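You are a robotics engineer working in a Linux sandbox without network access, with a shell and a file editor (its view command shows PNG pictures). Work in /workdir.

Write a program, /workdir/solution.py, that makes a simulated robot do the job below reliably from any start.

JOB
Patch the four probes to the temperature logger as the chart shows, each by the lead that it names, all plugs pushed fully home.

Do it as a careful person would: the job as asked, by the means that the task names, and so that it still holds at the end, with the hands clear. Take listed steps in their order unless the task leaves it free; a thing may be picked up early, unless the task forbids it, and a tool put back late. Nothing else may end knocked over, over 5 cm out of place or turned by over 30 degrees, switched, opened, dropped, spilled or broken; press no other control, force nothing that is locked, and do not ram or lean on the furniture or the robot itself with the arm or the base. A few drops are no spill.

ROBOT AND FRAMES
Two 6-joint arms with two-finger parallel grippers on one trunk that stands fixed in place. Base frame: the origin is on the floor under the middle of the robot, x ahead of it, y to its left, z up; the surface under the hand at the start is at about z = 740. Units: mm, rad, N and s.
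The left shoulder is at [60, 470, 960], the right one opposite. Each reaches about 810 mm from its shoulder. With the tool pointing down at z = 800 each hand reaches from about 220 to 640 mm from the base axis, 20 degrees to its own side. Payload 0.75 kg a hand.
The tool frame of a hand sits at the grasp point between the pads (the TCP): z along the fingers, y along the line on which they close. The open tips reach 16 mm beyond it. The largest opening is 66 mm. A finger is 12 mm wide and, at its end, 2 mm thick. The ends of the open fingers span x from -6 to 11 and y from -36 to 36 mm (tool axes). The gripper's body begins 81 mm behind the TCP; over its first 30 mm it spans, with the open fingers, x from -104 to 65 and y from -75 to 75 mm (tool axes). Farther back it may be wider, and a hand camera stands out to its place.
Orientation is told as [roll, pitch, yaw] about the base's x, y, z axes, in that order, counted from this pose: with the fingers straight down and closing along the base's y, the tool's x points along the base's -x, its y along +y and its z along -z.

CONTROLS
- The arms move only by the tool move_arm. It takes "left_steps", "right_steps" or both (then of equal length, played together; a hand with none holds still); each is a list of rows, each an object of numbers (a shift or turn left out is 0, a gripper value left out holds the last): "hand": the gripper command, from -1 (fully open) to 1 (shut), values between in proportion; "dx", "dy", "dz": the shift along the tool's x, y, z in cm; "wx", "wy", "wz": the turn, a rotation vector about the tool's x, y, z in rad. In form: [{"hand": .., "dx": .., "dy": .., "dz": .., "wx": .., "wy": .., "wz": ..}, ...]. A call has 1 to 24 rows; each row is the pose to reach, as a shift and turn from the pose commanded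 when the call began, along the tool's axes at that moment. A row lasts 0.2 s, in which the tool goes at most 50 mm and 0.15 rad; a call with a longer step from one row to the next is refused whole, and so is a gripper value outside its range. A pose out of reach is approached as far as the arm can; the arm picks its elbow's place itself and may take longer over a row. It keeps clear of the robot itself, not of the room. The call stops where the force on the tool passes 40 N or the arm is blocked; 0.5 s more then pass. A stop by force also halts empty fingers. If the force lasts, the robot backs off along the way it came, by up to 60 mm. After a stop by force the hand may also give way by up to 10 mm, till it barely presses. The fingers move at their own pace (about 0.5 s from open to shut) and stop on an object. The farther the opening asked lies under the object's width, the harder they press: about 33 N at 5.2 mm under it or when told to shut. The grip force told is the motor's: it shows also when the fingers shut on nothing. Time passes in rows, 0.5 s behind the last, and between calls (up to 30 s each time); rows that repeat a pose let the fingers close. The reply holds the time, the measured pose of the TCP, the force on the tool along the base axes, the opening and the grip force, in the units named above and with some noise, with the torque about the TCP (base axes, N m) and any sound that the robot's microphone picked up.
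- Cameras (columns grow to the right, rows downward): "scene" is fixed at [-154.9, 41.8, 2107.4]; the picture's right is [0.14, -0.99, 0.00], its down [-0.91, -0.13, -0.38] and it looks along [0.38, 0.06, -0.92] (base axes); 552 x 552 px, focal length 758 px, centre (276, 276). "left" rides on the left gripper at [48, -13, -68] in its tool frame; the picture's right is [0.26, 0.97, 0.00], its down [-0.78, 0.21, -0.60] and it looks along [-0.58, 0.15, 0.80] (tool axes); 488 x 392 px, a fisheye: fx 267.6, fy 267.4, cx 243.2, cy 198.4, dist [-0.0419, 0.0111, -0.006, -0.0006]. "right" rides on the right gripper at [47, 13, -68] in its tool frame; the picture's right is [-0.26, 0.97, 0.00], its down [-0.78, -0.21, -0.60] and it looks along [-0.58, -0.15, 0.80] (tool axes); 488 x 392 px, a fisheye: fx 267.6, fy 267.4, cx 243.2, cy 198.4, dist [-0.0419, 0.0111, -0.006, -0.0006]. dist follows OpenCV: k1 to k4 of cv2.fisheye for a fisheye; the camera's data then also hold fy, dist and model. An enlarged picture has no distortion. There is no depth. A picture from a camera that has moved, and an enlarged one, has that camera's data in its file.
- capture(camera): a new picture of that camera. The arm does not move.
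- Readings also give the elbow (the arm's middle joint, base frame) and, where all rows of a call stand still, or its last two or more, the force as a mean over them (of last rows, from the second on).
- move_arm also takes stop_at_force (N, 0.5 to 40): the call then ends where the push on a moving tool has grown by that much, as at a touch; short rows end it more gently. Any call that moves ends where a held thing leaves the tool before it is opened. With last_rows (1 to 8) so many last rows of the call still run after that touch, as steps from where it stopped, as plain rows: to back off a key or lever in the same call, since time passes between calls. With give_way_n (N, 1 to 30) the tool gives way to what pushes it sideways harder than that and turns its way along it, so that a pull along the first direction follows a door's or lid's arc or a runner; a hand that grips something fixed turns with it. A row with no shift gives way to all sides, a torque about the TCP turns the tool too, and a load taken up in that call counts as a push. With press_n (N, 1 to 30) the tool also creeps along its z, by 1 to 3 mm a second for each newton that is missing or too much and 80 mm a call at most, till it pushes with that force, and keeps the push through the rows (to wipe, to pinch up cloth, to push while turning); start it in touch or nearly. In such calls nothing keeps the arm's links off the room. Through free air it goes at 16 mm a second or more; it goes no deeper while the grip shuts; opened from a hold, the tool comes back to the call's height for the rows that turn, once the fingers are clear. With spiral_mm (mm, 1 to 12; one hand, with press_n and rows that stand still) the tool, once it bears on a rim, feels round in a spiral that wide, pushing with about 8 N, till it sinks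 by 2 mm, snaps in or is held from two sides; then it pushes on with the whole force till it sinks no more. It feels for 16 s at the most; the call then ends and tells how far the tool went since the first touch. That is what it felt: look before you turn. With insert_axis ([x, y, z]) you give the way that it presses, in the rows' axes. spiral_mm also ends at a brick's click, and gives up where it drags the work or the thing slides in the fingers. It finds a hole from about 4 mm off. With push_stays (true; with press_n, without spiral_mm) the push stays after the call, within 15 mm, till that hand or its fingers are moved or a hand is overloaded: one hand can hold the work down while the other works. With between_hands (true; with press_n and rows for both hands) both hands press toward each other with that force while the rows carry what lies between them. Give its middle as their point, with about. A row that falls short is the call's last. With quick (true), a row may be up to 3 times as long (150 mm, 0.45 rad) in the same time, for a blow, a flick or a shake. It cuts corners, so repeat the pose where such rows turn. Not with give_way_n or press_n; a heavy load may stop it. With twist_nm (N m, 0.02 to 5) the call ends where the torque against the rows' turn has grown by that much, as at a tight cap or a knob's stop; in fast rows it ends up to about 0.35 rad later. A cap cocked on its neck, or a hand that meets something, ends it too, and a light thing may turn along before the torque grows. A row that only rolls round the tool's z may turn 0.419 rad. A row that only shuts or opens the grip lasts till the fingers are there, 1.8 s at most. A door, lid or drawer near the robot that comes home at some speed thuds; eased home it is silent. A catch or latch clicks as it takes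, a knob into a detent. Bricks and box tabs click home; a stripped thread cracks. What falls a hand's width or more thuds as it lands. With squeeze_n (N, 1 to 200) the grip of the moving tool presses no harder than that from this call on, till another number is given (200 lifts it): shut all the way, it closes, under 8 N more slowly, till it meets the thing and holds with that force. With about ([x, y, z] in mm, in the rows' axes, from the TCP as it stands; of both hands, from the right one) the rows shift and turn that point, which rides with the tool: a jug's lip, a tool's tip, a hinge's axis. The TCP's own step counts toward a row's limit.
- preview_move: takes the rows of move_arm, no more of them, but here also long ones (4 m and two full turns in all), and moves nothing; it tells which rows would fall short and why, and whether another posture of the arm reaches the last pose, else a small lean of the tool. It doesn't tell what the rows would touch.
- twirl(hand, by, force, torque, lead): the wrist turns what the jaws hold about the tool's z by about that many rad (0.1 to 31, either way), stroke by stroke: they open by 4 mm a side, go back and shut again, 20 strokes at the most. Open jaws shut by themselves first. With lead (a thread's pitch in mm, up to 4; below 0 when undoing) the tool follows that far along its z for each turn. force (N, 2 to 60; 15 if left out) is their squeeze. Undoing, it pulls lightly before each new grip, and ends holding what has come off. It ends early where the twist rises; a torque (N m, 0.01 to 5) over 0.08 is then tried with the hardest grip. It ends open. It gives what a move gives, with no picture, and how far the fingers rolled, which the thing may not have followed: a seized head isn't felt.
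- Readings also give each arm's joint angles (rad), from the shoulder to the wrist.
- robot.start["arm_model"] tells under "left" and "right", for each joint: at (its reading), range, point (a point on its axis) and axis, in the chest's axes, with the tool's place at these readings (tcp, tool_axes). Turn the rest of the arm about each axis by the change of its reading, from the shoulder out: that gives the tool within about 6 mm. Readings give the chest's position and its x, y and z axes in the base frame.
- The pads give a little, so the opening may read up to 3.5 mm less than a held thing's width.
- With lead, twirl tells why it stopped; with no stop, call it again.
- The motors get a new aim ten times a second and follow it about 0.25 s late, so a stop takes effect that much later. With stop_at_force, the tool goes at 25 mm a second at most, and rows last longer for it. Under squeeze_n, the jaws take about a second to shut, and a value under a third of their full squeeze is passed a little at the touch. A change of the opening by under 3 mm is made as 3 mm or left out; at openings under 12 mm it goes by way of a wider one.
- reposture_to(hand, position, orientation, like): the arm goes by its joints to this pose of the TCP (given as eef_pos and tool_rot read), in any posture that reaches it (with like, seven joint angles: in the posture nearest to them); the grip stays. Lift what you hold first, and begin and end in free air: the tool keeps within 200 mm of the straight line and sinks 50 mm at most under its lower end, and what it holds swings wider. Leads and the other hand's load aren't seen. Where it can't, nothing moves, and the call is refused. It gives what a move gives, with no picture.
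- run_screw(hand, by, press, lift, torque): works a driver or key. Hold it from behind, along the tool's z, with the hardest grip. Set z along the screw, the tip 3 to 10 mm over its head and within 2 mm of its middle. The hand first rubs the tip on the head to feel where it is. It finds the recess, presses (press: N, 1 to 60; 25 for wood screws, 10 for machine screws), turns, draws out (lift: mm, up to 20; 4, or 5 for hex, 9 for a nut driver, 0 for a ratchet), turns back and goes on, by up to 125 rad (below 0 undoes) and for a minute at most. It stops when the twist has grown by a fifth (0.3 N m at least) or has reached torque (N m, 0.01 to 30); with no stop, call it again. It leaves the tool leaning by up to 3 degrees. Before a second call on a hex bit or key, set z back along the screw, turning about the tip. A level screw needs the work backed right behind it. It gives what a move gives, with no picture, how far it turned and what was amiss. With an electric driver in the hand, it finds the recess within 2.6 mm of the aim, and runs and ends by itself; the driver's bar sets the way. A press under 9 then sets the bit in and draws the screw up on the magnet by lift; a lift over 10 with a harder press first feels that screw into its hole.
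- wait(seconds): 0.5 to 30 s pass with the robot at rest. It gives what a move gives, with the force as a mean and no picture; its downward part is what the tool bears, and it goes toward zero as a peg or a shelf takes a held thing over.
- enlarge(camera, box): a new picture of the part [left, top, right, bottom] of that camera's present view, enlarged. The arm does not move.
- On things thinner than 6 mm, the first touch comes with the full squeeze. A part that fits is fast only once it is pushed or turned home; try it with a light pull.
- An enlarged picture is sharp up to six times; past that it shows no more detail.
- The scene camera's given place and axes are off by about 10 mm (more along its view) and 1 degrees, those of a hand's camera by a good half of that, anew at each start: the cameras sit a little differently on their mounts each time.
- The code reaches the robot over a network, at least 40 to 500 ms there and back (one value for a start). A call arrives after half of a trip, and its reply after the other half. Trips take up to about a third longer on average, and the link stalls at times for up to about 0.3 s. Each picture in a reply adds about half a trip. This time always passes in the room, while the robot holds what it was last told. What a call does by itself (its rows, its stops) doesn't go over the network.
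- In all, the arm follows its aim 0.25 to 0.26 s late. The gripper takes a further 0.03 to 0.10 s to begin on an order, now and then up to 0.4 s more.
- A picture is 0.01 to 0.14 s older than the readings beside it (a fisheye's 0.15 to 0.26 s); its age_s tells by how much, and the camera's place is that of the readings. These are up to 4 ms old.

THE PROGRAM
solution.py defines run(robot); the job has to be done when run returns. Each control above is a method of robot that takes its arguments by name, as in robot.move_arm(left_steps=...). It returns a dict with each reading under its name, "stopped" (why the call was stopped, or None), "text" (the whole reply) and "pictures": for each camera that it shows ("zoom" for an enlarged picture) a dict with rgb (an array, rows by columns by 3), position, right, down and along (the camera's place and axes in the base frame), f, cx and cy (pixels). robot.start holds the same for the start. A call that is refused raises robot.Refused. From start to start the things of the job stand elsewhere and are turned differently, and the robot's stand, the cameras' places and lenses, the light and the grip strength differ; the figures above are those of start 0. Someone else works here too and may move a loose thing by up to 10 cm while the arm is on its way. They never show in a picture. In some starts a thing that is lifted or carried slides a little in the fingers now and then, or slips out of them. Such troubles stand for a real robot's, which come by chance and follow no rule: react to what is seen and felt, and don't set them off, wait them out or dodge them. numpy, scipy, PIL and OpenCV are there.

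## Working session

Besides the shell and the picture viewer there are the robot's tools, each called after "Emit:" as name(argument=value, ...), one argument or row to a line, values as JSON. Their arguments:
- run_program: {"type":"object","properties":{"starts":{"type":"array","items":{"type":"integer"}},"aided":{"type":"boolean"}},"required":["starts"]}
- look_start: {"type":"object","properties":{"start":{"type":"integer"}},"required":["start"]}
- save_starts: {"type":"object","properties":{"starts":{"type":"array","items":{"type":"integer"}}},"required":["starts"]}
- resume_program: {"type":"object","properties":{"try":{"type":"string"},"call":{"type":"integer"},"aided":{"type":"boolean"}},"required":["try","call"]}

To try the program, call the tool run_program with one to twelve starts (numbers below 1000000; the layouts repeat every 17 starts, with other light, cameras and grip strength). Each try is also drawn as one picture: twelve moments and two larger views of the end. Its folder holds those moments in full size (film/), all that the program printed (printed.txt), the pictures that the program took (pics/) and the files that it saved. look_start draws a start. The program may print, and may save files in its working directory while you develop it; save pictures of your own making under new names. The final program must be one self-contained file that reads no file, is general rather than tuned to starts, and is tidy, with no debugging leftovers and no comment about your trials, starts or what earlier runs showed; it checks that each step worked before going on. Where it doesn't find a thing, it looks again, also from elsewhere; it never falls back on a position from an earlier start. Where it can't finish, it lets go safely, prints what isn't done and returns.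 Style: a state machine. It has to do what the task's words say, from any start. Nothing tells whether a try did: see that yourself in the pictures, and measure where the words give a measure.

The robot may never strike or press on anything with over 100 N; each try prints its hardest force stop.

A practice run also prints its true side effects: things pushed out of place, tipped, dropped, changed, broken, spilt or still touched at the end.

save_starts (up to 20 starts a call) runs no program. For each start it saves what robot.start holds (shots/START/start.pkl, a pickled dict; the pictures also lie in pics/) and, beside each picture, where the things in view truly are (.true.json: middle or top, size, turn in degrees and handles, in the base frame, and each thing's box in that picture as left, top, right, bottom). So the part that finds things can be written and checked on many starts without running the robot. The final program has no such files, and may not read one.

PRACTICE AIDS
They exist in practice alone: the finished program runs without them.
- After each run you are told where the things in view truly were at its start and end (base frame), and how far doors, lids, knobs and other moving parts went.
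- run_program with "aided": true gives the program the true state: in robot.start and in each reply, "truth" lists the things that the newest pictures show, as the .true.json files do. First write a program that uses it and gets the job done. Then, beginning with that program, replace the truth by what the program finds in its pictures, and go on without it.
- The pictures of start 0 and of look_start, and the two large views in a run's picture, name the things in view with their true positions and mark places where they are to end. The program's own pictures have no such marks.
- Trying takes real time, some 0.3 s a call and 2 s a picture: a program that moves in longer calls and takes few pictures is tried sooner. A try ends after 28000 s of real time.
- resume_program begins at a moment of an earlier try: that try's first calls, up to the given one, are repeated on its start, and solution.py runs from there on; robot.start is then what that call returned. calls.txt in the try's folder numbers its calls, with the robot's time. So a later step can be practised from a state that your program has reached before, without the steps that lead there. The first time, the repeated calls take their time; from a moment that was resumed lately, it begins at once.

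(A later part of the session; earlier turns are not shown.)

View /workdir/runs/030_start2007/film.png

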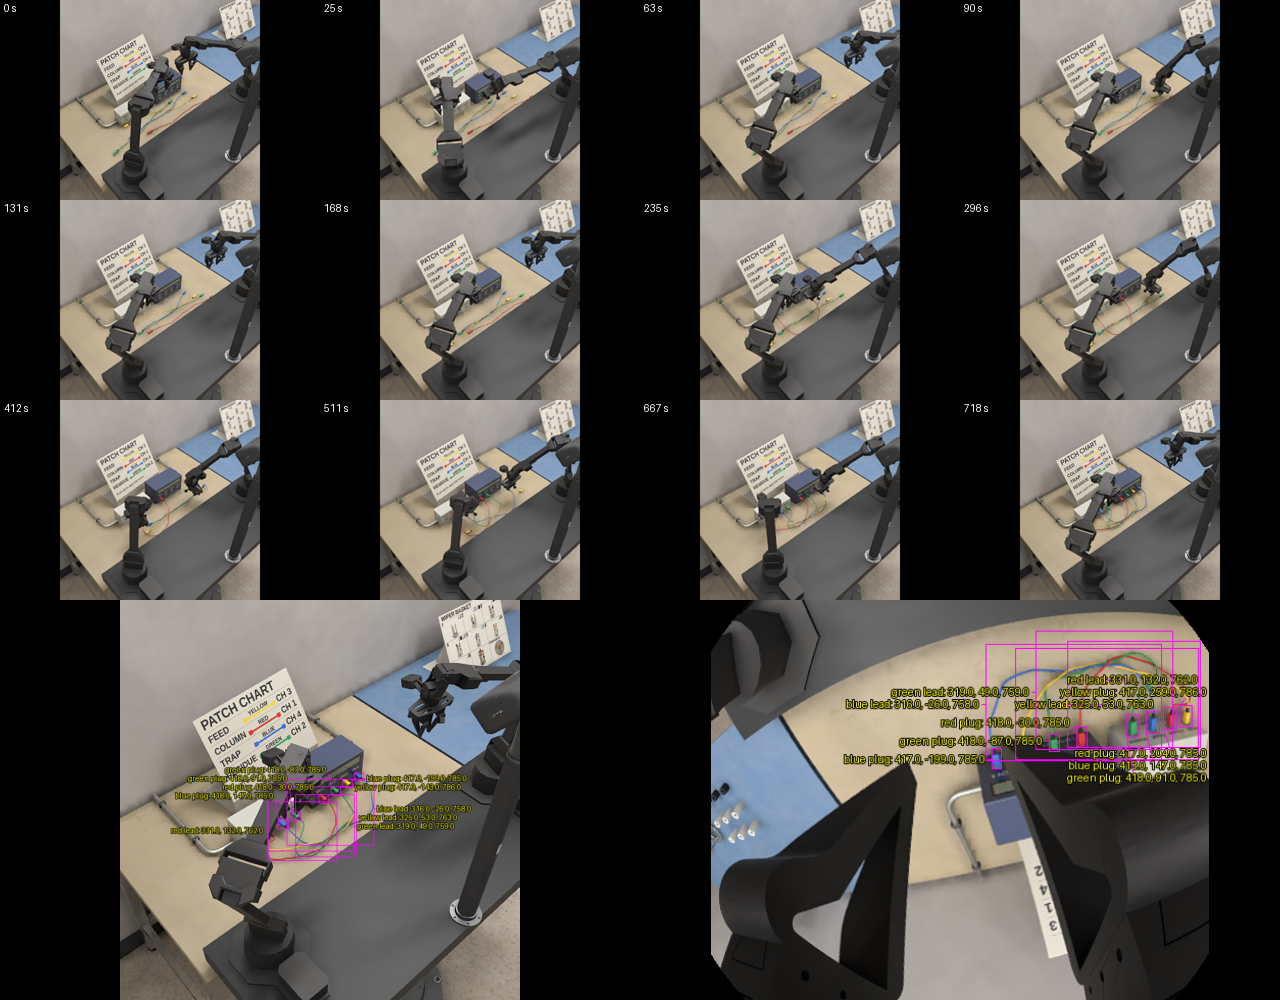

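```bash
cd /workdir && ls runs/030_start2007 runs/030_start2007/film && grep -n -i "stop" runs/030_start2007/calls.txt | cut -c1-260 | head; sed -n 400,810p src/z_run.py
```

```text
runs/030_start2007:
calls.txt
film
film.png
pics
printed.txt
solution.py

runs/030_start2007/film:
00_0s.png
01_25s.png
02_63s.png
03_90s.png
04_131s.png
05_168s.png
06_235s.png
07_296s.png
08_412s.png
09_511s.png
10_667s.png
11_718s.png
            end.misses = MOST_MISSES
            raise Setback(f"the {end.under} cord lies over {end}")

    def hover(self, arm, tool, distance=HOVER):
        """Come down from above to a place back along the fingers from a grip."""
        pose = first_easy(arm, (backed(tool, share * distance) for share in (1, 0.75, 0.5)), WIDE)
        route = [first_easy(arm, (raised(pose, up) for up in (70, 35, 0)), WIDE), pose]
        if gap_between(arm.aim, pose)[1] < 0.6 and gap_between(arm.aim, pose)[0] < 100:
            route = [pose]
        elif arm.aim[2, 3] < route[0][2, 3]:
            route = [first_easy(arm, (raised(arm.aim, up) for up in (70, 35, 0)))] + route
        arm.go(*route, gap=WIDE)

    def approach(self):
        """Look at a plug and what lies round it from close by, and plan the grip."""
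        end, arm = self.picks[0]
        self.end, end.grip = end, self.grip_for(end, arm)
        if end.grip is None:
            raise Setback(f"{end} is out of sight or reach")
        plug = end.sighting(arm)
        self.hover(arm, levelled(plug) @ end.grip.tool)
        view = arm.look(plug[:3, 3], 65)
        nearby = TableMap([view], plug[:2, 3] - 110, plug[:2, 3] + 110, plug[2, 3], arm.boxes.values(), 6)
        seen = nearby.plugs(end.colour)
        if not seen:
            raise Setback(f"{end} is no longer where it was")
        end.sightings = {arm: min(seen, key=lambda sighting: gap_between(sighting.pose, plug)[0]).pose}
        self.see_lying(arm, end, 5, 14)
        drift, plug = (end.sighting(arm) - plug)[:3, 3], end.sighting(arm)
        log("drift", drift)
        around = TableMap([view], plug[:2, 3] - 45, plug[:2, 3] + 45, plug[2, 3] - 4, arm.boxes.values())
        clutter = around.clutter(end.colour), around.lumps(end.colour)
        end.grip = self.grip_for(end, arm, drift * (norm(drift) < MOST_DRIFT), clutter=clutter, shun=end.failed_grips)
        if end.grip is None or end.grip.cost > MOST_COST:
            end.misses = MOST_MISSES
            raise Setback(f"{end} cannot be gripped where it lies")
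        tool = levelled(plug) @ end.grip.tool
        log("grip", apply(end.grip.tool, TIP_Z * Z), Rotation.from_matrix(end.grip.tool[:3, :3] @ DOWN).as_euler("ZXY") * 57.3, end.grip.gap, end.grip.cost, arm.clearance(plug[None, :3, 3]))
        if gap_between(arm.aim, tool)[1] > 0.35:
            self.hover(arm, tool)
            tool = self.see_lying(arm, end, 14, 8)
        arm.go(backed(tool, 42))
        return State.GRIP

    def grip(self):
        """Lower the fingers round a plug, looking on the way, and close them."""
        end, arm = self.picks[0]
        grip, tips = end.grip, TIP_Z * Z
        tool = self.see_lying(arm, end, 9, 5)
        end.failed_grips.append(grip.tool)
        arm.set_gap(grip.gap)
        for back in (18, 16, 14.5):
            arm.creep(backed(tool, back), tips, arm.pose[:3, 2])
            tool = self.see_lying(arm, end, 6, 2)
            _, aside, deep = apply(inv(tool) @ arm.pose, tips) - tips
            log("off", apply(inv(tool) @ arm.pose, tips) - tips)
            if deep < -back - 8.5:
                raise Setback(f"something holds the hand back from {end}")
            if abs(aside) < 0.7 * (grip.gap - grip.snug) / 2:
                break
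        plug = end.sighting(arm)
        if grip.rise > 0.7:
            arm.creep(backed(tool, grip.rise + 1), tips, plug[:3, 0])
            log("pre", apply(inv(tool) @ arm.pose, tips) - tips, arm.force)
            arm.set_gap(grip.snug)
        arm.creep(tool, tips, plug[:3, 0])
        log("at", apply(inv(tool) @ arm.pose, tips) - tips, arm.force)
        held = inv(arm.pose) @ plug
        arm.set_gap(0)
        log("gap", arm.gap)
        if arm.gap > HOLDING[0]:
            self.check_uncovered(end, arm.look(plug[:3, 3], 30), arm.pose @ between_pads(held, arm.gap)[0])
        if arm.gap > CORD_RADIUS and self.slide_out(arm, plug[:3, 3]):
            end.misses, end.failed_grips = 0, []
        if grip.by_boot:
            raise Setback(f"{end} had to be drawn away from the box first")
        if not HOLDING[0] < arm.gap < HOLDING[1]:
            raise Setback(f"the fingers did not close on {end} alone")
        end.holder, (end.held, end.twist) = arm, between_pads(held, arm.gap)
        arm.floor, end.failed_grips, end.misses, self.stalls = plug[2, 3], [], 0, 0
        self.picks.pop(0)
        self.see_held(end, True)
        if grip.flipped or end.in_the_way:
            self.picks = []
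            return State.LAY_DOWN
        return State.APPROACH if self.picks else State.LIFT

    def slide_out(self, arm, place):
        """Slide a gripped plug out of a cramped place, so that it is easy to take if it slips. Returns whether."""
        out = way_out(arm, place)
        if out[0] < 20 and arm.clearance(place[None]) > CRAMPED - 10:
            return False
        lean = np.arctan2(arm.aim[0, 2], -arm.aim[2, 2]) * (out[0] < 0)      # away from the box; easier with less
        slides = (frame(place + share * out + 3 * Z) @ turn(share * less * lean * Y) @ frame(-place) @ arm.aim
                  for share in (1, 0.6, 0.3) for less in (0, 0.2, 0.4))
        start = arm.pose
        arm.go(first_easy(arm, slides, otherwise=arm.aim), step=10)
        log("slid", arm.gap, arm.force, (arm.pose - start)[:3, 3])
        return arm.gap > CORD_RADIUS and abs((arm.pose - start)[0, 3]) > 20

    def would_hook(self, end):
        """Whether a held plug's cord runs close under a seated plug that it has to be carried past."""
        here, there = end.place, self.mate(end).place
        if there is None:
            return False
        for x, y, _ in (other.socket[:3, 3] for other in self.ends if other.home and other.colour != end.colour):
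            share = (y - here[1]) / (there[1] - here[1])
            if (y - here[1]) * (end.socket[1, 3] - y) > 0 and here[0] + share * (there[0] - here[0]) > x - 90:
                return True
        return False

    def lift(self):
        """Raise the held plugs clear of the boxes and the stand, and draw their cord out from under other leads."""
        held, routes = self.in_hand(), {}
        low = [end for end in held if end.plug[2, 3] < end.holder.floor + 25]
        room = 220 if any(self.would_hook(end) for end in low) else 85
        for end in held:
            arm, plug = end.holder, end.plug
            away, first, rises = way_out(arm, plug[:3, 3], room), arm.aim, [np.zeros(3)]
            if end in low:
                slack = -6 * plug[:3, 0]
                starts = [frame(shift) @ backed(arm.aim, back) for shift in (slack, 0 * X) for back in (25, 12)]
                first = first_easy(arm, starts + [raised(arm.aim, 15), frame(15 * (unit(away) + Z)) @ arm.aim])
                rises = [slack + 45 * Z, slack + 25 * Z]
            outs = [frame(share * away + rise) @ first for share in (1, 0.6) for rise in rises]
            routes[arm] = [first, first_easy(arm, outs + [first], otherwise=first)]
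        log("room", room)
        if routes:
            go(routes, step=15)
        return State.BRING

    # ---- putting a plug in

    def see_held(self, end, loose, view=None):
        """Find the plug in the fingers anew. Returns whether it was made out."""
        arm = end.holder
        if arm.gap < HOLDING[0]:
            raise Setback(f"{end} has slipped out")
        view = view or arm.look(end.plug[:3, 3], 30)
        held = end.held @ turn(end.twist * X)
        fit = fit_held_plug(view, end.colour, held, loose)
        if not loose and gap_between(fit.pose, view.tool @ held)[0] > 1:
            fit = fit_held_plug(view, end.colour, held, True)
        log("held", apply(inv(view.tool) @ fit.pose, [0, 0, 0]), grip_figures(frame(-arm.bias) @ inv(view.tool) @ fit.pose) * [1, 1, 57.3], untwisted(inv(view.tool) @ fit.pose)[1], arm.gap)
        if not made_out(view, end.colour, fit):
            return False
        end.held, end.twist = untwisted(inv(view.tool) @ fit.pose)
        return True

    def see_socket(self, end, loose):
        """Find the held plug and its socket in one picture. Returns whether the plug was made out."""
        view = end.arm.look([end.socket[:3, 3], apply(end.plug, -PIN_TIP)], 16)
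        if not self.see_held(end, loose, view):
            return False
        plug = view.tool @ end.held @ turn(end.twist * X)
        fit = fit_ring_past_plug(view, end.box, end.pale, end.index, plug, 5 if loose else 2)
        log("ring", (fit.pose - end.box)[:3, 3], fit.found.mean(), len(fit.found))
        if fit.found.sum() >= 14 and fit.found.mean() > 0.5:
            end.box = fit.pose
        log("tip", end.tip, np.degrees(rotvec(inv(before(end.socket, 0, end.roll)) @ end.plug)), "F", end.arm.force)
        return True

    def ready(self, end):
        """Whether a plug lies so in the hand that this hand can put it in; sets the roll for that."""
        if end.holder is not end.arm or self.setbacks >= GIVE_UP or not well_held(end.gripped):
            return False
        roll = insertion_roll(end.arm, end.socket, end.pale, end.gripped)
        end.roll = end.roll if roll is None else roll
        return roll is not None

    def bring(self):
        """Carry one plug to above its socket, while the other hand holds the other end nearby."""
        held = self.in_hand()
        if not held:
            return State.SURVEY
        ready = [end for end in held if self.see_held(end, True) and self.ready(end)]
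        if not ready or self.stalls > 3:
            self.end = max(held, key=lambda end: end.setbacks)
            return State.LAY_DOWN
        self.end = end = ready[0]
        routes = {mate.holder: [self.waiting_pose(mate, end)] for mate in held if mate is not end}
        go({end.arm: [end.tool_at(25, 45)], **routes}, step=22)
        return State.ALIGN

    def waiting_pose(self, mate, end):
        """Where a hand holds one plug of a lead while the other one is put in."""
        side = mate.holder.side
        apart = max(HANDS_APART - side * (mate.socket - end.socket)[1, 3], 0)
        plugs = [frame([0, side * (apart + more), 40]) @ before(mate.socket, standoff, roll)
                 for more in (0, 50, 100, 150) for standoff in (60, 100, 140, 180, 220) for roll in (0, mate.roll)]
        spans = [gap_between(plug, before(end.socket, 0))[0] for plug in plugs]
        return first_easy(mate.holder, (plug @ inv(mate.held) for plug, span in zip(plugs, spans)
                                        if span <= max(MOST_APART, spans[0])))

    def align(self):
        """Bring the pin square before the hole: forward and downward only, with a look after each step."""
        end, arm = self.end, self.end.arm
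        arm.go(end.tool_at(24, 1), step=15)
        if not self.see_socket(end, True) or not self.ready(end):
            raise Setback(f"{end} has shifted in the fingers")
        for standoff, height in ((14, 2), (8, 0.7), (4.5, 0), (2, 0)):
            arm.creep(end.tool_at(standoff, height), apply(end.gripped, PIN_TIP), end.socket[:3, 0])
            if not self.see_socket(end, False) or not well_held(end.gripped):
                raise Setback(f"{end} has shifted in the fingers")
            if end.tip[0] > -6.5 and norm(end.tip[1:]) < 0.9:
                break
        if norm(end.tip[1:]) > 2:
            raise Setback(f"{end} does not line up with its socket")
        return State.PUSH

    def press(self, end, start, depth, force):
        """From the pose start, aim the pin so deep into its socket, with a force in the socket's axes."""
        axes, pin = end.socket[:3, :3], apply(end.gripped, PIN_TIP)
        target = frame(apply(end.socket, [depth, 0, 0.3]) - apply(start, pin)) @ start
        reply = end.arm.press(target, pin, axes[:, 0] * np.sign(force[0]), axes @ force)
        log("press", depth, force, end.tip, end.arm.force, reply.get("heard"), reply["stopped"])
        return reply

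    def push(self):
        """Push along the pin, harder and harder, till the plug snaps home."""
        end, arm = self.end, self.end.arm
        start, snapped = arm.pose, False
        for force in PUSHES:
            reply = self.press(end, start, np.clip(end.tip[0] + 3, 3, PIN_LENGTH), force)
            snapped = "snap" in str(reply.get("heard"))
            if snapped or reply["stopped"] or (force[0] >= 10 and end.tip[0] < 3):
                break
        reached = end.tip[0]
        if not reply["stopped"]:
            snapped |= "snap" in str(self.press(end, start, reached, (0, 0, 0)).get("heard"))
        if self.see_socket(end, False) and end.tip[0] > 5.5:
            end.blocked = 0
            error = (end.tip - PIN_LENGTH * X) * [snapped, 1, 1]    # the hole shows where the pin truly is
            if norm(error) < 4.5:
                arm.bias = arm.bias + arm.pose[:3, :3].T @ end.socket[:3, :3] @ error * 1.3 / max(norm(error), 2.5)
            log("bias", arm.name, arm.bias)
        if snapped and end.tip[0] > 6:
            return State.RELEASE
        if reached < 3:
            if end.tip[0] > max(reached, 0) + 1.5:      # the pin slid into its hole as the push eased
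                return State.PUSH
            end.blocked += 1
            if end.blocked % 2:
                self.pull_out(end)
                return State.BRING
        raise Setback(f"{end} did not go home")

    def pull_out(self, end):
        """Draw a plug that is in or at its socket straight back."""
        start = end.arm.pose
        for force in range(2, 33, 3):
            if end.tip[0] < -1:
                break
            self.press(end, start, end.tip[0] - 5, (-force, 0, 0))
        self.press(end, start, -18, (0, 0, 0))

    def release(self):
        end, arm = self.end, self.end.arm
        end.home, end.holder, end.sightings, self.end, self.stalls = True, None, {}, None, 0
        for other in self.ends:
            if end.colour in (other.colour, other.under):
                other.misses = 0
        arm.set_gap(28)
        arm.go(first_easy(arm, (backed(arm.aim, back) for back in (45, 30))), step=15)
        self.withdraw(arm)
        return State.BRING

    def withdraw(self, arm):
        """Take an empty hand up and away."""
        ups = [frame([-back, 0, up]) @ arm.aim for up in (70, 40, 0) for back in (20, 50, 0, -30)]
        arm.go(first_easy(arm, ups, otherwise=arm.aim), self.perch(arm))

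    # ---- when things go otherwise

    def lay_down(self):
        """Put a plug on a free spot of the table, to be gripped anew."""
        end, arm = self.end, self.end.holder
        clutter = [table_map.clutter(end.colour) for table_map in self.maps.values()]
        plugs = [other.sighting(arm)[:3, 3] for other in self.ends if other.sightings and other.colour != end.colour]
        tool = free_spot(arm, end, self.mate(end), np.concatenate(clutter), plugs) @ inv(end.held)
        route = [raised(tool, 30), raised(tool, 18)]
        if end.plug[2, 3] < arm.floor + 25:
            route.insert(0, first_easy(arm, (backed(arm.aim, back) for back in (28, 15)), otherwise=arm.aim))
        arm.go(*route, step=18)
        arm.creep(raised(tool, 2), end.held[:3, 3], X)
        log("laid", end.plug[:3, 3], arm.force)
        end.setbacks += 1
        self.let_go(arm)
        self.end, self.stalls = None, 0
        return State.LIFT

    def drag(self):
        """Draw a lead along by its cord, to bring out a plug that cannot be seen or gripped where it is."""
        end, start = self.end, self.mate(self.end).place
        end.misses, end.failed_grips = 0, []
        start = apply(end.socket, -LEAD_LENGTH * end.side * Y) if start is None else start
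        arms = sorted(self.arms[::end.side], key=lambda arm: arm not in end.sightings)
        grips = ((arm, cord_grip(arm, self.maps[arm].cord_spots(end.colour, start))) for arm in arms)
        arm, grip = next((grip for grip in grips if grip[1]), (None, None))
        if grip:
            place, way = grip[0][:3, 3], grip[0][:3, 0]
            self.hover(arm, grip[1], 60)
            close = TableMap([arm.look(place, 60)], place[:2] - 70, place[:2] + 70, arm.floor - 5, arm.boxes.values())
            spots = close.cord_spots(end.colour, start)
            grip = cord_grip(arm, sorted(spots, key=lambda spot: norm(spot[:3, 3] - place)))
        if not grip:
            raise Setback(f"the cord of {end} is nowhere to be gripped")
        spot, tool = grip
        arm.go(raised(tool, 18), gap=24)
        for height in range(6, -16, -2):
            arm.creep(raised(tool, height), TIP_Z * Z, tool[:3, 0])
            log("down", height, (arm.pose - tool)[:3, 3], arm.force)
            if arm.pose[2, 3] > tool[2, 3] + height + 1.2 and arm.force[2] > 6:
                break
        arm.set_gap(0)
        log("cord gap", arm.gap)
        if not 0.3 < arm.gap < 3 * CORD_RADIUS:
            raise Setback(f"the fingers did not close on the cord of {end} alone")
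        pull = 80 * way + way_out(arm, spot[:3, 3] + 80 * way, 170)
        pose = first_easy(arm, (frame(share * pull + 12 * Z) @ arm.pose for share in (1, 0.7, 0.4)))
        arm.go(raised(arm.pose, 12), pose, step=12)
        end.setbacks += 1
        self.let_go(arm)
        return State.SURVEY

    def let_go(self, arm):
        for end in self.in_hand():
            if end.holder is arm:
                end.holder, end.sightings = None, {arm: end.plug}
        arm.set_gap(max(arm.gap, 27))
        arm.go(first_easy(arm, (backed(arm.aim, 40), raised(arm.aim, 30)), otherwise=arm.aim), step=15)
        self.withdraw(arm)

    def recover(self):
        """Take stock of what the hands still hold, and go on from there."""
        self.end = None
        for arm in self.arms:
            end = next((end for end in self.in_hand() if end.holder is arm), None)
            if end is None or arm.gap < HOLDING[0] or self.stalls > 5:
                if arm.aim[2, 3] < 1000:
                    self.let_go(arm)
            elif end.arm is arm and end.tip[0] > -8 and norm(end.tip[1:]) < 20:
                self.pull_out(end)
        if self.picks and self.in_hand() and self.stalls < 4 and self.picks[0][0].misses < MOST_MISSES:
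            self.map_table([self.picks[0][1]], self.stalls - 1)
            return State.APPROACH
        if self.picks:
            self.picks, self.stalls = [], 0
        return State.LIFT

    # ---- checking the work

    def seated_depth(self, end):
        """How deep a plug's pin is in its socket, seen with the hand above it; None if it is not there."""
        view = end.arm.look(apply(end.socket, -16 * X), 36)
        plug = before(end.socket, -PIN_LENGTH, end.roll + end.twist)
        end.box = fit_ring_past_plug(view, end.box, end.pale, end.index, plug, 6).pose
        fit, out = fit_seated_plug(view, end.colour, before(end.socket, -PIN_LENGTH, end.roll + end.twist))
        return PIN_LENGTH - out if made_out(view, end.colour, fit) else None

    def inspect(self):
        """Look at every plug once more, since one lead can drag at another."""
        self.inspections += 1
        if self.inspections > 6:
            return State.FINISH
        for arm in self.arms:
            ends = [end for end in self.ends if end.home and end.arm is arm]
            for end in sorted(ends, key=lambda end: -end.socket[1, 3]):
                self.hover(arm, before(end.socket, -PIN_LENGTH, end.roll) @ grip_pose(tilt=end.tilt), 45)
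                depth = self.seated_depth(end)
                log("inspect", end, depth)
                if depth is None or depth < SEATED:
                    print(f"inspect: {end} is not home")
                    end.home = False
                    if depth is not None:
                        self.end, end.sightings = end, {arm: before(end.socket, -depth, end.roll)}
                        return State.REGRIP
            self.withdraw(arm)
        again = any(not end.home and end.setbacks < MOST_SETBACKS for end in self.ends)
        return State.SURVEY if again else State.FINISH

    def regrip(self):
        """Take hold of a plug that is only partly in its socket."""
        end, arm = self.end, self.end.arm
        plug = end.sightings[arm]
        arm.set_gap(28)
        for back in (17, 0):
            arm.creep(backed(plug @ grip_pose(tilt=end.tilt), back), TIP_Z * Z, plug[:3, 0])
        held = frame(arm.bias) @ inv(arm.pose) @ plug
        arm.set_gap(0)
        end.holder, (end.held, end.twist) = arm, between_pads(held, arm.gap)
        if not self.see_held(end, True):
            raise Setback(f"{end} is not to be made out in the fingers")
        return State.PUSH

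    def finish(self):
        undone = [str(end) for end in self.ends if not end.home] if self.ends else ["all four leads"]
        print("not done: " + "; ".join(undone) if undone else "all eight plugs are home")
        for arm in self.arms:
            if arm.aim[2, 3] < 1000:
                try:
                    self.let_go(arm)
                except (Setback, self.robot.Refused) as trouble:
                    print(f"not done: drawing back the {arm.name} hand ({trouble})")
        return State.DONE


def run(robot):
    Job(robot).run()
```

```bash
cd /workdir && head -5 runs/030_start2007/calls.txt | cut -c1-200; wc -l runs/030_start2007/calls.txt; ls runs/030_start2007/pics | wc -l; ls runs/030_start2007/pics | tail -30; cat runs/030_start2007/printed.txt; cat dev/pics.py; cat dev/stops.py
```

```text
1 2.6 s move_arm
2 2.9 s enlarge
3 3.3 s enlarge
4 5.5 s move_arm
5 5.8 s enlarge
543 runs/030_start2007/calls.txt
444
550_zoom.json
550_zoom.png
555_zoom.json
555_zoom.png
558_zoom.json
558_zoom.png
560_zoom.json
560_zoom.png
562_zoom.json
562_zoom.png
564_zoom.json
564_zoom.png
571_zoom.json
571_zoom.png
576_zoom.json
576_zoom.png
578_zoom.json
578_zoom.png
580_zoom.json
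580_zoom.png
583_zoom.json
583_zoom.png
586_zoom.json
586_zoom.png
588_zoom.json
588_zoom.png
590_zoom.json
590_zoom.png
592_zoom.json
592_zoom.png
chart: probe 1 - yellow - CH 3, probe 2 - red - CH 1, probe 3 - blue - CH 4, probe 4 - green - CH 2
grip: a move was stopped (stopped in row 6 (left hand): the force on the tool passed its limit at 40 N (the readings are from after the stop); the commanded pose is now the measured one)
push: the yellow plug for socket 1 of the probe box did not go home
all eight plugs are home
import sys; sys.path.insert(0,'/workdir/dev')
from core import *
lg=load('runs/'+sys.argv[1],False); want=[int(x) for x in sys.argv[2].split(',')]; W=int(sys.argv[3]) if len(sys.argv)>3 else 480
ims=[]
for n,name,kw,r in lg:
    if name!='note' and n in want:
        for c,p in r['pictures'].items():
            im=cv2.imread(p['file']); k=W/max(im.shape[:2]); im=cv2.resize(im,None,fx=k,fy=k,interpolation=cv2.INTER_AREA); o=np.zeros((W,W,3),np.uint8); o[:im.shape[0],:im.shape[1]]=im
            cv2.putText(o,f"{n} {kw.get('camera',c)}",(4,16),0,.55,(0,0,255),2); ims.append(o)
C=max(1,min(len(ims),1500//W))
while len(ims)%C: ims.append(np.zeros((W,W,3),np.uint8))
cv2.imwrite('dev/o.png',np.vstack([np.hstack(ims[i:i+C]) for i in range(0,len(ims),C)]))
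import sys; sys.path.insert(0,'/workdir/dev')
from core import *
for d in sorted(sum((glob.glob(f'runs/{r}*') for r in sys.argv[1].split(',')),[])):
    for n,name,kw,r in load(d,False):
        if name=='move_arm' and r.get('stopped'):
            st=max((int(f.split('/')[-1].split('_')[0]),f.split('/')[-1]) for f in glob.glob(d+'/states/*') if int(f.split('/')[-1].split('_')[0])<n)[1]
            print(d[5:],n,st,list(kw),len(list(kw.values())[0]),r['stopped'][:110])
```

Emit:
run_program(
  starts=[2013,2014,2015,2016,2017,2018,2019,2020,2021,2022,2023,2024],
)

```text
start 2013: the program ran to its end; ended at 461 s after 411 calls; force stops 0; side effects: none; picture: runs/031_start2013/film.png
truly, at the start (base frame, mm): yellow lead middle [350.0, 39.0, 744.0]; yellow plug middle [358.0, 308.0, 747.0], turned 45.0 degrees; yellow plug middle [347.0, -230.0, 747.0], turned -92.0 degrees; red lead middle [345.0, -55.0, 744.0]; red plug middle [396.0, 205.0, 747.0], turned 75.0 degrees; red plug middle [327.0, -323.0, 747.0], turned -68.0 degrees; blue lead middle [501.0, 30.0, 743.0]; blue plug middle [500.0, 299.0, 747.0], turned -26.0 degrees; blue plug middle [501.0, -240.0, 747.0], turned -116.0 degrees; green lead middle [412.0, -16.0, 743.0]; green plug middle [429.0, 254.0, 747.0], turned -129.0 degrees; green plug middle [394.0, -285.0, 747.0], turned -116.0 degrees
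truly, at the end (base frame, mm): yellow lead middle [430.0, 116.0, 770.0]; yellow plug middle [517.0, 308.0, 785.0], turned 157.0 degrees; yellow plug middle [517.0, -93.0, 786.0], turned -2.0 degrees; red lead middle [431.0, 69.0, 770.0]; red plug middle [518.0, 252.0, 785.0], turned 82.0 degrees; red plug middle [517.0, 19.0, 786.0], turned -83.0 degrees; blue lead middle [407.0, 18.0, 758.0]; blue plug middle [518.0, 196.0, 785.0], turned 79.0 degrees; blue plug middle [517.0, -149.0, 786.0], turned 15.0 degrees; green lead middle [387.0, 45.0, 757.0]; green plug middle [518.0, 141.0, 785.0], turned 2.0 degrees; green plug middle [517.0, -37.0, 786.0], turned -47.0 degrees
chart: probe 1 - yellow - CH 3, probe 2 - red - CH 1, probe 3 - blue - CH 4, probe 4 - green - CH 2
all eight plugs are home

start 2014: the program ran to its end; ended at 623 s after 520 calls; force stops 1, the hardest at 93 N; side effects: none; picture: runs/031_start2014/film.png
truly, at the start (base frame, mm): yellow lead middle [394.0, 99.0, 744.0]; yellow plug middle [399.0, 367.0, 747.0], turned -165.0 degrees; yellow plug middle [396.0, -168.0, 749.0], turned 6.0 degrees; red lead middle [225.0, -38.0, 743.0]; red plug middle [227.0, 232.0, 747.0], turned -160.0 degrees; red plug middle [222.0, -308.0, 747.0], turned -134.0 degrees; blue lead middle [383.0, -24.0, 744.0]; blue plug middle [367.0, 246.0, 747.0], turned 11.0 degrees; blue plug middle [403.0, -293.0, 747.0], turned -89.0 degrees; green lead middle [300.0, -58.0, 743.0]; green plug middle [275.0, 211.0, 747.0], turned -103.0 degrees; green plug middle [325.0, -326.0, 747.0], turned -71.0 degrees
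truly, at the end (base frame, mm): yellow lead middle [327.0, 53.0, 760.0]; yellow plug middle [418.0, 259.0, 785.0], turned -163.0 degrees; yellow plug middle [418.0, -143.0, 785.0], turned 76.0 degrees; red lead middle [291.0, 57.0, 761.0]; red plug middle [418.0, 203.0, 785.0], turned -79.0 degrees; red plug middle [418.0, -31.0, 785.0], turned -32.0 degrees; blue lead middle [319.0, -7.0, 758.0]; blue plug middle [418.0, 147.0, 785.0], turned -166.0 degrees; blue plug middle [418.0, -199.0, 786.0], turned 24.0 degrees; green lead middle [283.0, 16.0, 759.0]; green plug middle [418.0, 91.0, 785.0], turned -103.0 degrees; green plug middle [418.0, -87.0, 785.0], turned 61.0 degrees
chart: probe 1 - yellow - CH 3, probe 2 - red - CH 1, probe 3 - blue - CH 4, probe 4 - green - CH 2
grip: the blue cord lies over the yellow plug for socket 3 of the logger
grip: a move was stopped (stopped in row 3 (right hand): the force on the tool passed its limit at 93 N (the readings are from after the stop); the commanded pose is now the measured one)
grip: the yellow plug for socket 3 of the logger had to be drawn away from the box first
align: the yellow plug for socket 1 of the probe box has shifted in the fingers
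align: the yellow plug for socket 1 of the probe box does not line up with its socket
all eight plugs are home

start 2015: the program ran to its end; ended at 568 s after 393 calls; force stops 0; side effects: none; picture: runs/031_start2015/film.png
truly, at the start (base frame, mm): yellow lead middle [428.0, -108.0, 744.0]; yellow plug middle [480.0, 149.0, 747.0], turned -131.0 degrees; yellow plug middle [370.0, -364.0, 747.0], turned -93.0 degrees; red lead middle [388.0, -106.0, 744.0]; red plug middle [375.0, 154.0, 747.0], turned -115.0 degrees; red plug middle [419.0, -366.0, 747.0], turned -7.0 degrees; blue lead middle [447.0, -11.0, 743.0]; blue plug middle [435.0, 259.0, 747.0], turned -31.0 degrees; blue plug middle [464.0, -280.0, 747.0], turned -44.0 degrees; green lead middle [317.0, 8.0, 743.0]; green plug middle [290.0, 276.0, 747.0], turned -114.0 degrees; green plug middle [344.0, -261.0, 747.0], turned -96.0 degrees
truly, at the end (base frame, mm): yellow lead middle [425.0, 7.0, 762.0]; yellow plug middle [517.0, 209.0, 785.0], turned -158.0 degrees; yellow plug middle [517.0, -193.0, 785.0], turned 3.0 degrees; red lead middle [390.0, 45.0, 758.0]; red plug middle [518.0, 153.0, 785.0], turned -78.0 degrees; red plug middle [518.0, -81.0, 785.0], turned 64.0 degrees; blue lead middle [408.0, -81.0, 758.0]; blue plug middle [518.0, 97.0, 785.0], turned -105.0 degrees; blue plug middle [518.0, -249.0, 785.0], turned -19.0 degrees; green lead middle [382.0, -34.0, 761.0]; green plug middle [517.0, 41.0, 785.0], turned -140.0 degrees; green plug middle [517.0, -137.0, 786.0], turned 7.0 degrees
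chart: probe 1 - yellow - CH 3, probe 2 - red - CH 1, probe 3 - blue - CH 4, probe 4 - green - CH 2
align: the yellow plug for socket 1 of the probe box does not line up with its socket
all eight plugs are home

start 2016: the program ran to its end; ended at 494 s after 422 calls; force stops 0; side effects: none; picture: runs/031_start2016/film.png
truly, at the start (base frame, mm): yellow lead middle [356.0, 132.0, 744.0]; yellow plug middle [392.0, 398.0, 747.0], turned 66.0 degrees; yellow plug middle [264.0, -119.0, 747.0], turned -80.0 degrees; red lead middle [349.0, -81.0, 743.0]; red plug middle [331.0, 185.0, 747.0], turned -78.0 degrees; red plug middle [355.0, -348.0, 747.0], turned -162.0 degrees; blue lead middle [321.0, -17.0, 743.0]; blue plug middle [272.0, 248.0, 747.0], turned -55.0 degrees; blue plug middle [372.0, -282.0, 747.0], turned -79.0 degrees; green lead middle [233.0, -80.0, 743.0]; green plug middle [219.0, 190.0, 747.0], turned -104.0 degrees; green plug middle [247.0, -349.0, 747.0], turned -71.0 degrees; patch chart middle [715.0, 128.0, 903.0], turned -85.0 degrees
truly, at the end (base frame, mm): yellow lead middle [379.0, 56.0, 759.0]; yellow plug middle [468.0, 259.0, 785.0], turned -133.0 degrees; yellow plug middle [467.0, -143.0, 786.0], turned 2.0 degrees; red lead middle [338.0, 88.0, 759.0]; red plug middle [468.0, 203.0, 785.0], turned -148.0 degrees; red plug middle [468.0, -31.0, 786.0], turned -13.0 degrees; blue lead middle [358.0, -31.0, 759.0]; blue plug middle [468.0, 147.0, 785.0], turned -91.0 degrees; blue plug middle [467.0, -199.0, 786.0], turned -17.0 degrees; green lead middle [342.0, 41.0, 761.0]; green plug middle [468.0, 91.0, 785.0], turned 74.0 degrees; green plug middle [467.0, -87.0, 785.0], turned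 2.0 degrees
chart: probe 1 - yellow - CH 3, probe 2 - red - CH 1, probe 3 - blue - CH 4, probe 4 - green - CH 2
align: the yellow plug for socket 3 of the logger does not line up with its socket
all eight plugs are home

start 2017: the program ran to its end; ended at 567 s after 420 calls; force stops 0; side effects: none; picture: runs/031_start2017/film.png
truly, at the start (base frame, mm): yellow lead middle [400.0, 233.0, 743.0]; yellow plug middle [404.0, 502.0, 747.0], turned -7.0 degrees; yellow plug middle [395.0, -37.0, 747.0], turned 18.0 degrees; red lead middle [211.0, 91.0, 743.0]; red plug middle [212.0, 360.0, 747.0], turned -160.0 degrees; red plug middle [209.0, -179.0, 747.0], turned -134.0 degrees; blue lead middle [305.0, -50.0, 744.0]; blue plug middle [383.0, 209.0, 749.0], turned -24.0 degrees; blue plug middle [251.0, -314.0, 747.0], turned 153.0 degrees; green lead middle [351.0, 147.0, 743.0]; green plug middle [381.0, 414.0, 747.0], turned 6.0 degrees; green plug middle [326.0, -121.0, 747.0], turned -119.0 degrees; patch chart middle [674.0, 124.0, 903.0], turned -85.0 degrees
truly, at the end (base frame, mm): yellow lead middle [327.0, 106.0, 759.0]; yellow plug middle [417.0, 309.0, 785.0], turned -179.0 degrees; yellow plug middle [417.0, -93.0, 785.0], turned -118.0 degrees; red lead middle [287.0, 148.0, 761.0]; red plug middle [417.0, 253.0, 785.0], turned 148.0 degrees; red plug middle [418.0, 19.0, 785.0], turned -78.0 degrees; blue lead middle [307.0, 18.0, 759.0]; blue plug middle [418.0, 197.0, 785.0], turned -67.0 degrees; blue plug middle [418.0, -149.0, 786.0], turned 4.0 degrees; green lead middle [283.0, 66.0, 759.0]; green plug middle [418.0, 141.0, 785.0], turned -142.0 degrees; green plug middle [418.0, -37.0, 785.0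], turned -112.0 degrees
chart: probe 1 - yellow - CH 3, probe 2 - red - CH 1, probe 3 - blue - CH 4, probe 4 - green - CH 2
all eight plugs are home

start 2018: the program ran to its end; ended at 508 s after 438 calls; force stops 0; side effects: none; picture: runs/031_start2018/film.png
truly, at the start (base frame, mm): yellow lead middle [413.0, 72.0, 743.0]; yellow plug middle [407.0, 341.0, 747.0], turned -87.0 degrees; yellow plug middle [418.0, -197.0, 747.0], turned 7.0 degrees; red lead middle [372.0, -35.0, 744.0]; red plug middle [365.0, 233.0, 747.0], turned -31.0 degrees; red plug middle [383.0, -304.0, 747.0], turned -127.0 degrees; blue lead middle [493.0, 102.0, 743.0]; blue plug middle [531.0, 369.0, 747.0], turned -34.0 degrees; blue plug middle [455.0, -165.0, 747.0], turned -124.0 degrees; green lead middle [404.0, 142.0, 743.0]; green plug middle [458.0, 406.0, 747.0], turned 83.0 degrees; green plug middle [348.0, -122.0, 747.0], turned 39.0 degrees
truly, at the end (base frame, mm): yellow lead middle [423.0, 56.0, 763.0]; yellow plug middle [518.0, 258.0, 785.0], turned -107.0 degrees; yellow plug middle [518.0, -143.0, 786.0], turned -15.0 degrees; red lead middle [406.0, 53.0, 758.0]; red plug middle [518.0, 203.0, 785.0], turned -138.0 degrees; red plug middle [518.0, -31.0, 785.0], turned -89.0 degrees; blue lead middle [407.0, -22.0, 757.0]; blue plug middle [518.0, 147.0, 785.0], turned -130.0 degrees; blue plug middle [518.0, -199.0, 785.0], turned -64.0 degrees; green lead middle [385.0, 22.0, 759.0]; green plug middle [518.0, 91.0, 785.0], turned 177.0 degrees; green plug middle [518.0, -87.0, 785.0], turned -9.0 degrees
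chart: probe 1 - yellow - CH 3, probe 2 - red - CH 1, probe 3 - blue - CH 4, probe 4 - green - CH 2
align: the yellow plug for socket 3 of the logger does not line up with its socket
all eight plugs are home

start 2019: the program ran to its end; ended at 735 s after 548 calls; force stops 0; side effects: none; picture: runs/031_start2019/film.png
truly, at the start (base frame, mm): yellow lead middle [510.0, 249.0, 744.0]; yellow plug middle [567.0, 513.0, 747.0], turned 155.0 degrees; yellow plug middle [433.0, -10.0, 747.0], turned -107.0 degrees; red lead middle [357.0, 141.0, 743.0]; red plug middle [351.0, 410.0, 747.0], turned -158.0 degrees; red plug middle [364.0, -129.0, 747.0], turned -132.0 degrees; blue lead middle [417.0, 48.0, 743.0]; blue plug middle [438.0, 317.0, 747.0], turned -18.0 degrees; blue plug middle [397.0, -221.0, 747.0], turned -134.0 degrees; green lead middle [460.0, 117.0, 743.0]; green plug middle [480.0, 386.0, 747.0], turned -119.0 degrees; green plug middle [439.0, -152.0, 747.0], turned 71.0 degrees
truly, at the end (base frame, mm): yellow lead middle [478.0, 208.0, 760.0]; yellow plug middle [568.0, 409.0, 785.0], turned -140.0 degrees; yellow plug middle [568.0, 7.0, 785.0], turned -87.0 degrees; red lead middle [437.0, 248.0, 762.0]; red plug middle [568.0, 353.0, 785.0], turned -170.0 degrees; red plug middle [567.0, 119.0, 786.0], turned 12.0 degrees; blue lead middle [457.0, 119.0, 759.0]; blue plug middle [568.0, 297.0, 785.0], turned -133.0 degrees; blue plug middle [568.0, -49.0, 785.0], turned -85.0 degrees; green lead middle [433.0, 160.0, 759.0]; green plug middle [568.0, 241.0, 785.0], turned 143.0 degrees; green plug middle [568.0, 63.0, 785.0], turned 87.0 degrees
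chart: probe 1 - yellow - CH 3, probe 2 - red - CH 1, probe 3 - blue - CH 4, probe 4 - green - CH 2
align: the green plug for socket 2 of the logger does not line up with its socket
all eight plugs are home

start 2020: the program ran to its end; ended at 403 s after 363 calls; force stops 0; side effects: none; picture: runs/031_start2020/film.png
truly, at the start (base frame, mm): yellow lead middle [361.0, 58.0, 743.0]; yellow plug middle [369.0, 328.0, 747.0], turned -32.0 degrees; yellow plug middle [353.0, -211.0, 747.0], turned -39.0 degrees; red lead middle [238.0, -107.0, 743.0]; red plug middle [251.0, 163.0, 747.0], turned -142.0 degrees; red plug middle [224.0, -376.0, 747.0], turned -144.0 degrees; blue lead middle [448.0, -31.0, 743.0]; blue plug middle [442.0, 239.0, 747.0], turned -25.0 degrees; blue plug middle [453.0, -300.0, 747.0], turned -115.0 degrees; green lead middle [283.0, 59.0, 743.0]; green plug middle [262.0, 328.0, 747.0], turned 179.0 degrees; green plug middle [303.0, -210.0, 747.0], turned -94.0 degrees; patch chart middle [730.0, 166.0, 903.0], turned -82.0 degrees
truly, at the end (base frame, mm): yellow lead middle [374.0, 56.0, 764.0]; yellow plug middle [467.0, 259.0, 785.0], turned -122.0 degrees; yellow plug middle [468.0, -143.0, 786.0], turned -4.0 degrees; red lead middle [337.0, 98.0, 762.0]; red plug middle [467.0, 203.0, 785.0], turned -176.0 degrees; red plug middle [468.0, -31.0, 785.0], turned 7.0 degrees; blue lead middle [358.0, -33.0, 758.0]; blue plug middle [467.0, 147.0, 785.0], turned 172.0 degrees; blue plug middle [468.0, -198.0, 785.0], turned 25.0 degrees; green lead middle [333.0, 16.0, 760.0]; green plug middle [468.0, 91.0, 785.0], turned -145.0 degrees; green plug middle [468.0, -87.0, 786.0], turned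 27.0 degrees
chart: probe 1 - yellow - CH 3, probe 2 - red - CH 1, probe 3 - blue - CH 4, probe 4 - green - CH 2
all eight plugs are home

start 2021: the program ran to its end; ended at 530 s after 416 calls; force stops 0; side effects: none; picture: runs/031_start2021/film.png
truly, at the start (base frame, mm): yellow lead middle [401.0, 117.0, 743.0]; yellow plug middle [362.0, 384.0, 747.0], turned 1.0 degrees; yellow plug middle [440.0, -150.0, 747.0], turned 30.0 degrees; red lead middle [341.0, -120.0, 743.0]; red plug middle [296.0, 146.0, 747.0], turned 102.0 degrees; red plug middle [383.0, -385.0, 747.0], turned -84.0 degrees; blue lead middle [460.0, -32.0, 743.0]; blue plug middle [451.0, 238.0, 747.0], turned 63.0 degrees; blue plug middle [469.0, -301.0, 747.0], turned 129.0 degrees; green lead middle [347.0, -20.0, 743.0]; green plug middle [309.0, 240.0, 747.0], turned -121.0 degrees; green plug middle [353.0, -277.0, 747.0], turned -100.0 degrees
truly, at the end (base frame, mm): yellow lead middle [376.0, 54.0, 762.0]; yellow plug middle [467.0, 258.0, 785.0], turned -127.0 degrees; yellow plug middle [467.0, -143.0, 786.0], turned -18.0 degrees; red lead middle [337.0, 97.0, 761.0]; red plug middle [468.0, 203.0, 785.0], turned -95.0 degrees; red plug middle [468.0, -31.0, 785.0], turned -15.0 degrees; blue lead middle [357.0, -30.0, 757.0]; blue plug middle [468.0, 147.0, 785.0], turned 79.0 degrees; blue plug middle [468.0, -199.0, 785.0], turned -89.0 degrees; green lead middle [336.0, -2.0, 758.0]; green plug middle [468.0, 91.0, 785.0], turned 47.0 degrees; green plug middle [468.0, -87.0, 785.0], turned -125.0 degrees
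chart: probe 1 - yellow - CH 3, probe 2 - red - CH 1, probe 3 - blue - CH 4, probe 4 - green - CH 2
all eight plugs are home

start 2022: the program ran to its end; ended at 581 s after 451 calls; force stops 0; side effects: none; picture: runs/031_start2022/film.png
truly, at the start (base frame, mm): yellow lead middle [460.0, 111.0, 743.0]; yellow plug middle [460.0, 377.0, 747.0], turned -59.0 degrees; yellow plug middle [471.0, -153.0, 747.0], turned -81.0 degrees; red lead middle [300.0, 51.0, 743.0]; red plug middle [232.0, 308.0, 747.0], turned -97.0 degrees; red plug middle [361.0, -207.0, 747.0], turned -91.0 degrees; blue lead middle [455.0, -31.0, 744.0]; blue plug middle [439.0, 235.0, 747.0], turned -57.0 degrees; blue plug middle [460.0, -298.0, 747.0], turned 112.0 degrees; green lead middle [286.0, 91.0, 744.0]; green plug middle [287.0, 362.0, 747.0], turned -59.0 degrees; green plug middle [289.0, -178.0, 747.0], turned -122.0 degrees
truly, at the end (base frame, mm): yellow lead middle [375.0, 105.0, 764.0]; yellow plug middle [467.0, 309.0, 786.0], turned 136.0 degrees; yellow plug middle [467.0, -93.0, 786.0], turned -13.0 degrees; red lead middle [337.0, 148.0, 762.0]; red plug middle [468.0, 253.0, 785.0], turned 126.0 degrees; red plug middle [467.0, 19.0, 786.0], turned -73.0 degrees; blue lead middle [357.0, 19.0, 758.0]; blue plug middle [468.0, 197.0, 785.0], turned -103.0 degrees; blue plug middle [468.0, -149.0, 785.0], turned 47.0 degrees; green lead middle [333.0, 69.0, 760.0]; green plug middle [468.0, 141.0, 785.0], turned 175.0 degrees; green plug middle [467.0, -37.0, 786.0], turned -6.0 degrees
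chart: probe 1 - yellow - CH 3, probe 2 - red - CH 1, probe 3 - blue - CH 4, probe 4 - green - CH 2
grip: the yellow plug for socket 3 of the logger had to be drawn away from the box first
all eight plugs are home

start 2023: the program ran to its end; ended at 749 s after 591 calls; force stops 0; side effects: none; picture: runs/031_start2023/film.png
truly, at the start (base frame, mm): yellow lead middle [466.0, 97.0, 744.0]; yellow plug middle [449.0, 367.0, 747.0], turned -80.0 degrees; yellow plug middle [476.0, -172.0, 747.0], turned 49.0 degrees; red lead middle [267.0, 88.0, 743.0]; red plug middle [263.0, 357.0, 747.0], turned -158.0 degrees; red plug middle [272.0, -182.0, 747.0], turned -133.0 degrees; blue lead middle [453.0, 17.0, 743.0]; blue plug middle [475.0, 284.0, 747.0], turned -24.0 degrees; blue plug middle [432.0, -250.0, 747.0], turned -84.0 degrees; green lead middle [358.0, 237.0, 743.0]; green plug middle [396.0, 504.0, 747.0], turned -116.0 degrees; green plug middle [321.0, -30.0, 747.0], turned -84.0 degrees
truly, at the end (base frame, mm): yellow lead middle [375.0, 154.0, 760.0]; yellow plug middle [467.0, 359.0, 785.0], turned 169.0 degrees; yellow plug middle [468.0, -43.0, 786.0], turned -13.0 degrees; red lead middle [343.0, 155.0, 762.0]; red plug middle [468.0, 303.0, 785.0], turned 33.0 degrees; red plug middle [468.0, 69.0, 785.0], turned -86.0 degrees; blue lead middle [366.0, 81.0, 758.0]; blue plug middle [468.0, 247.0, 785.0], turned -148.0 degrees; blue plug middle [468.0, -99.0, 785.0], turned 64.0 degrees; green lead middle [333.0, 116.0, 759.0]; green plug middle [468.0, 191.0, 785.0], turned -138.0 degrees; green plug middle [467.0, 13.0, 786.0], turned -18.0 degrees
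chart: probe 1 - yellow - CH 3, probe 2 - red - CH 1, probe 3 - blue - CH 4, probe 4 - green - CH 2
grip: the blue plug for socket 3 of the probe box had to be drawn away from the box first
push: the green plug for socket 2 of the logger did not go home
align: the green plug for socket 2 of the logger has shifted in the fingers
grip: the blue cord lies over the yellow plug for socket 3 of the logger
grip: the blue cord lies over the yellow plug for socket 3 of the logger
align: the yellow plug for socket 3 of the logger does not line up with its socket
all eight plugs are home

start 2024: the program ran to its end; ended at 732 s after 450 calls; force stops 0; side effects: none; picture: runs/031_start2024/film.png
truly, at the start (base frame, mm): yellow lead middle [360.0, 15.0, 743.0]; yellow plug middle [412.0, 276.0, 747.0], turned -71.0 degrees; yellow plug middle [311.0, -246.0, 747.0], turned -82.0 degrees; red lead middle [251.0, -71.0, 743.0]; red plug middle [275.0, 197.0, 747.0], turned -165.0 degrees; red plug middle [226.0, -340.0, 747.0], turned -139.0 degrees; blue lead middle [343.0, 40.0, 744.0]; blue plug middle [320.0, 308.0, 747.0], turned -19.0 degrees; blue plug middle [384.0, -223.0, 747.0], turned 10.0 degrees; green lead middle [335.0, 180.0, 744.0]; green plug middle [292.0, 446.0, 747.0], turned 87.0 degrees; green plug middle [385.0, -86.0, 747.0], turned -119.0 degrees; patch chart middle [697.0, 23.0, 903.0], turned -83.0 degrees
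truly, at the end (base frame, mm): yellow lead middle [328.0, 56.0, 758.0]; yellow plug middle [417.0, 259.0, 785.0], turned -44.0 degrees; yellow plug middle [418.0, -143.0, 785.0], turned 3.0 degrees; red lead middle [296.0, 54.0, 761.0]; red plug middle [417.0, 203.0, 785.0], turned -125.0 degrees; red plug middle [418.0, -31.0, 785.0], turned -17.0 degrees; blue lead middle [308.0, -20.0, 761.0]; blue plug middle [418.0, 147.0, 785.0], turned -154.0 degrees; blue plug middle [418.0, -199.0, 785.0], turned 23.0 degrees; green lead middle [288.0, -8.0, 761.0]; green plug middle [418.0, 91.0, 785.0], turned -106.0 degrees; green plug middle [418.0, -87.0, 785.0], turned -14.0 degrees
chart: probe 1 - yellow - CH 3, probe 2 - red - CH 1, probe 3 - blue - CH 4, probe 4 - green - CH 2
grip: the yellow plug for socket 1 of the probe box had to be drawn away from the box first
all eight plugs are home
```

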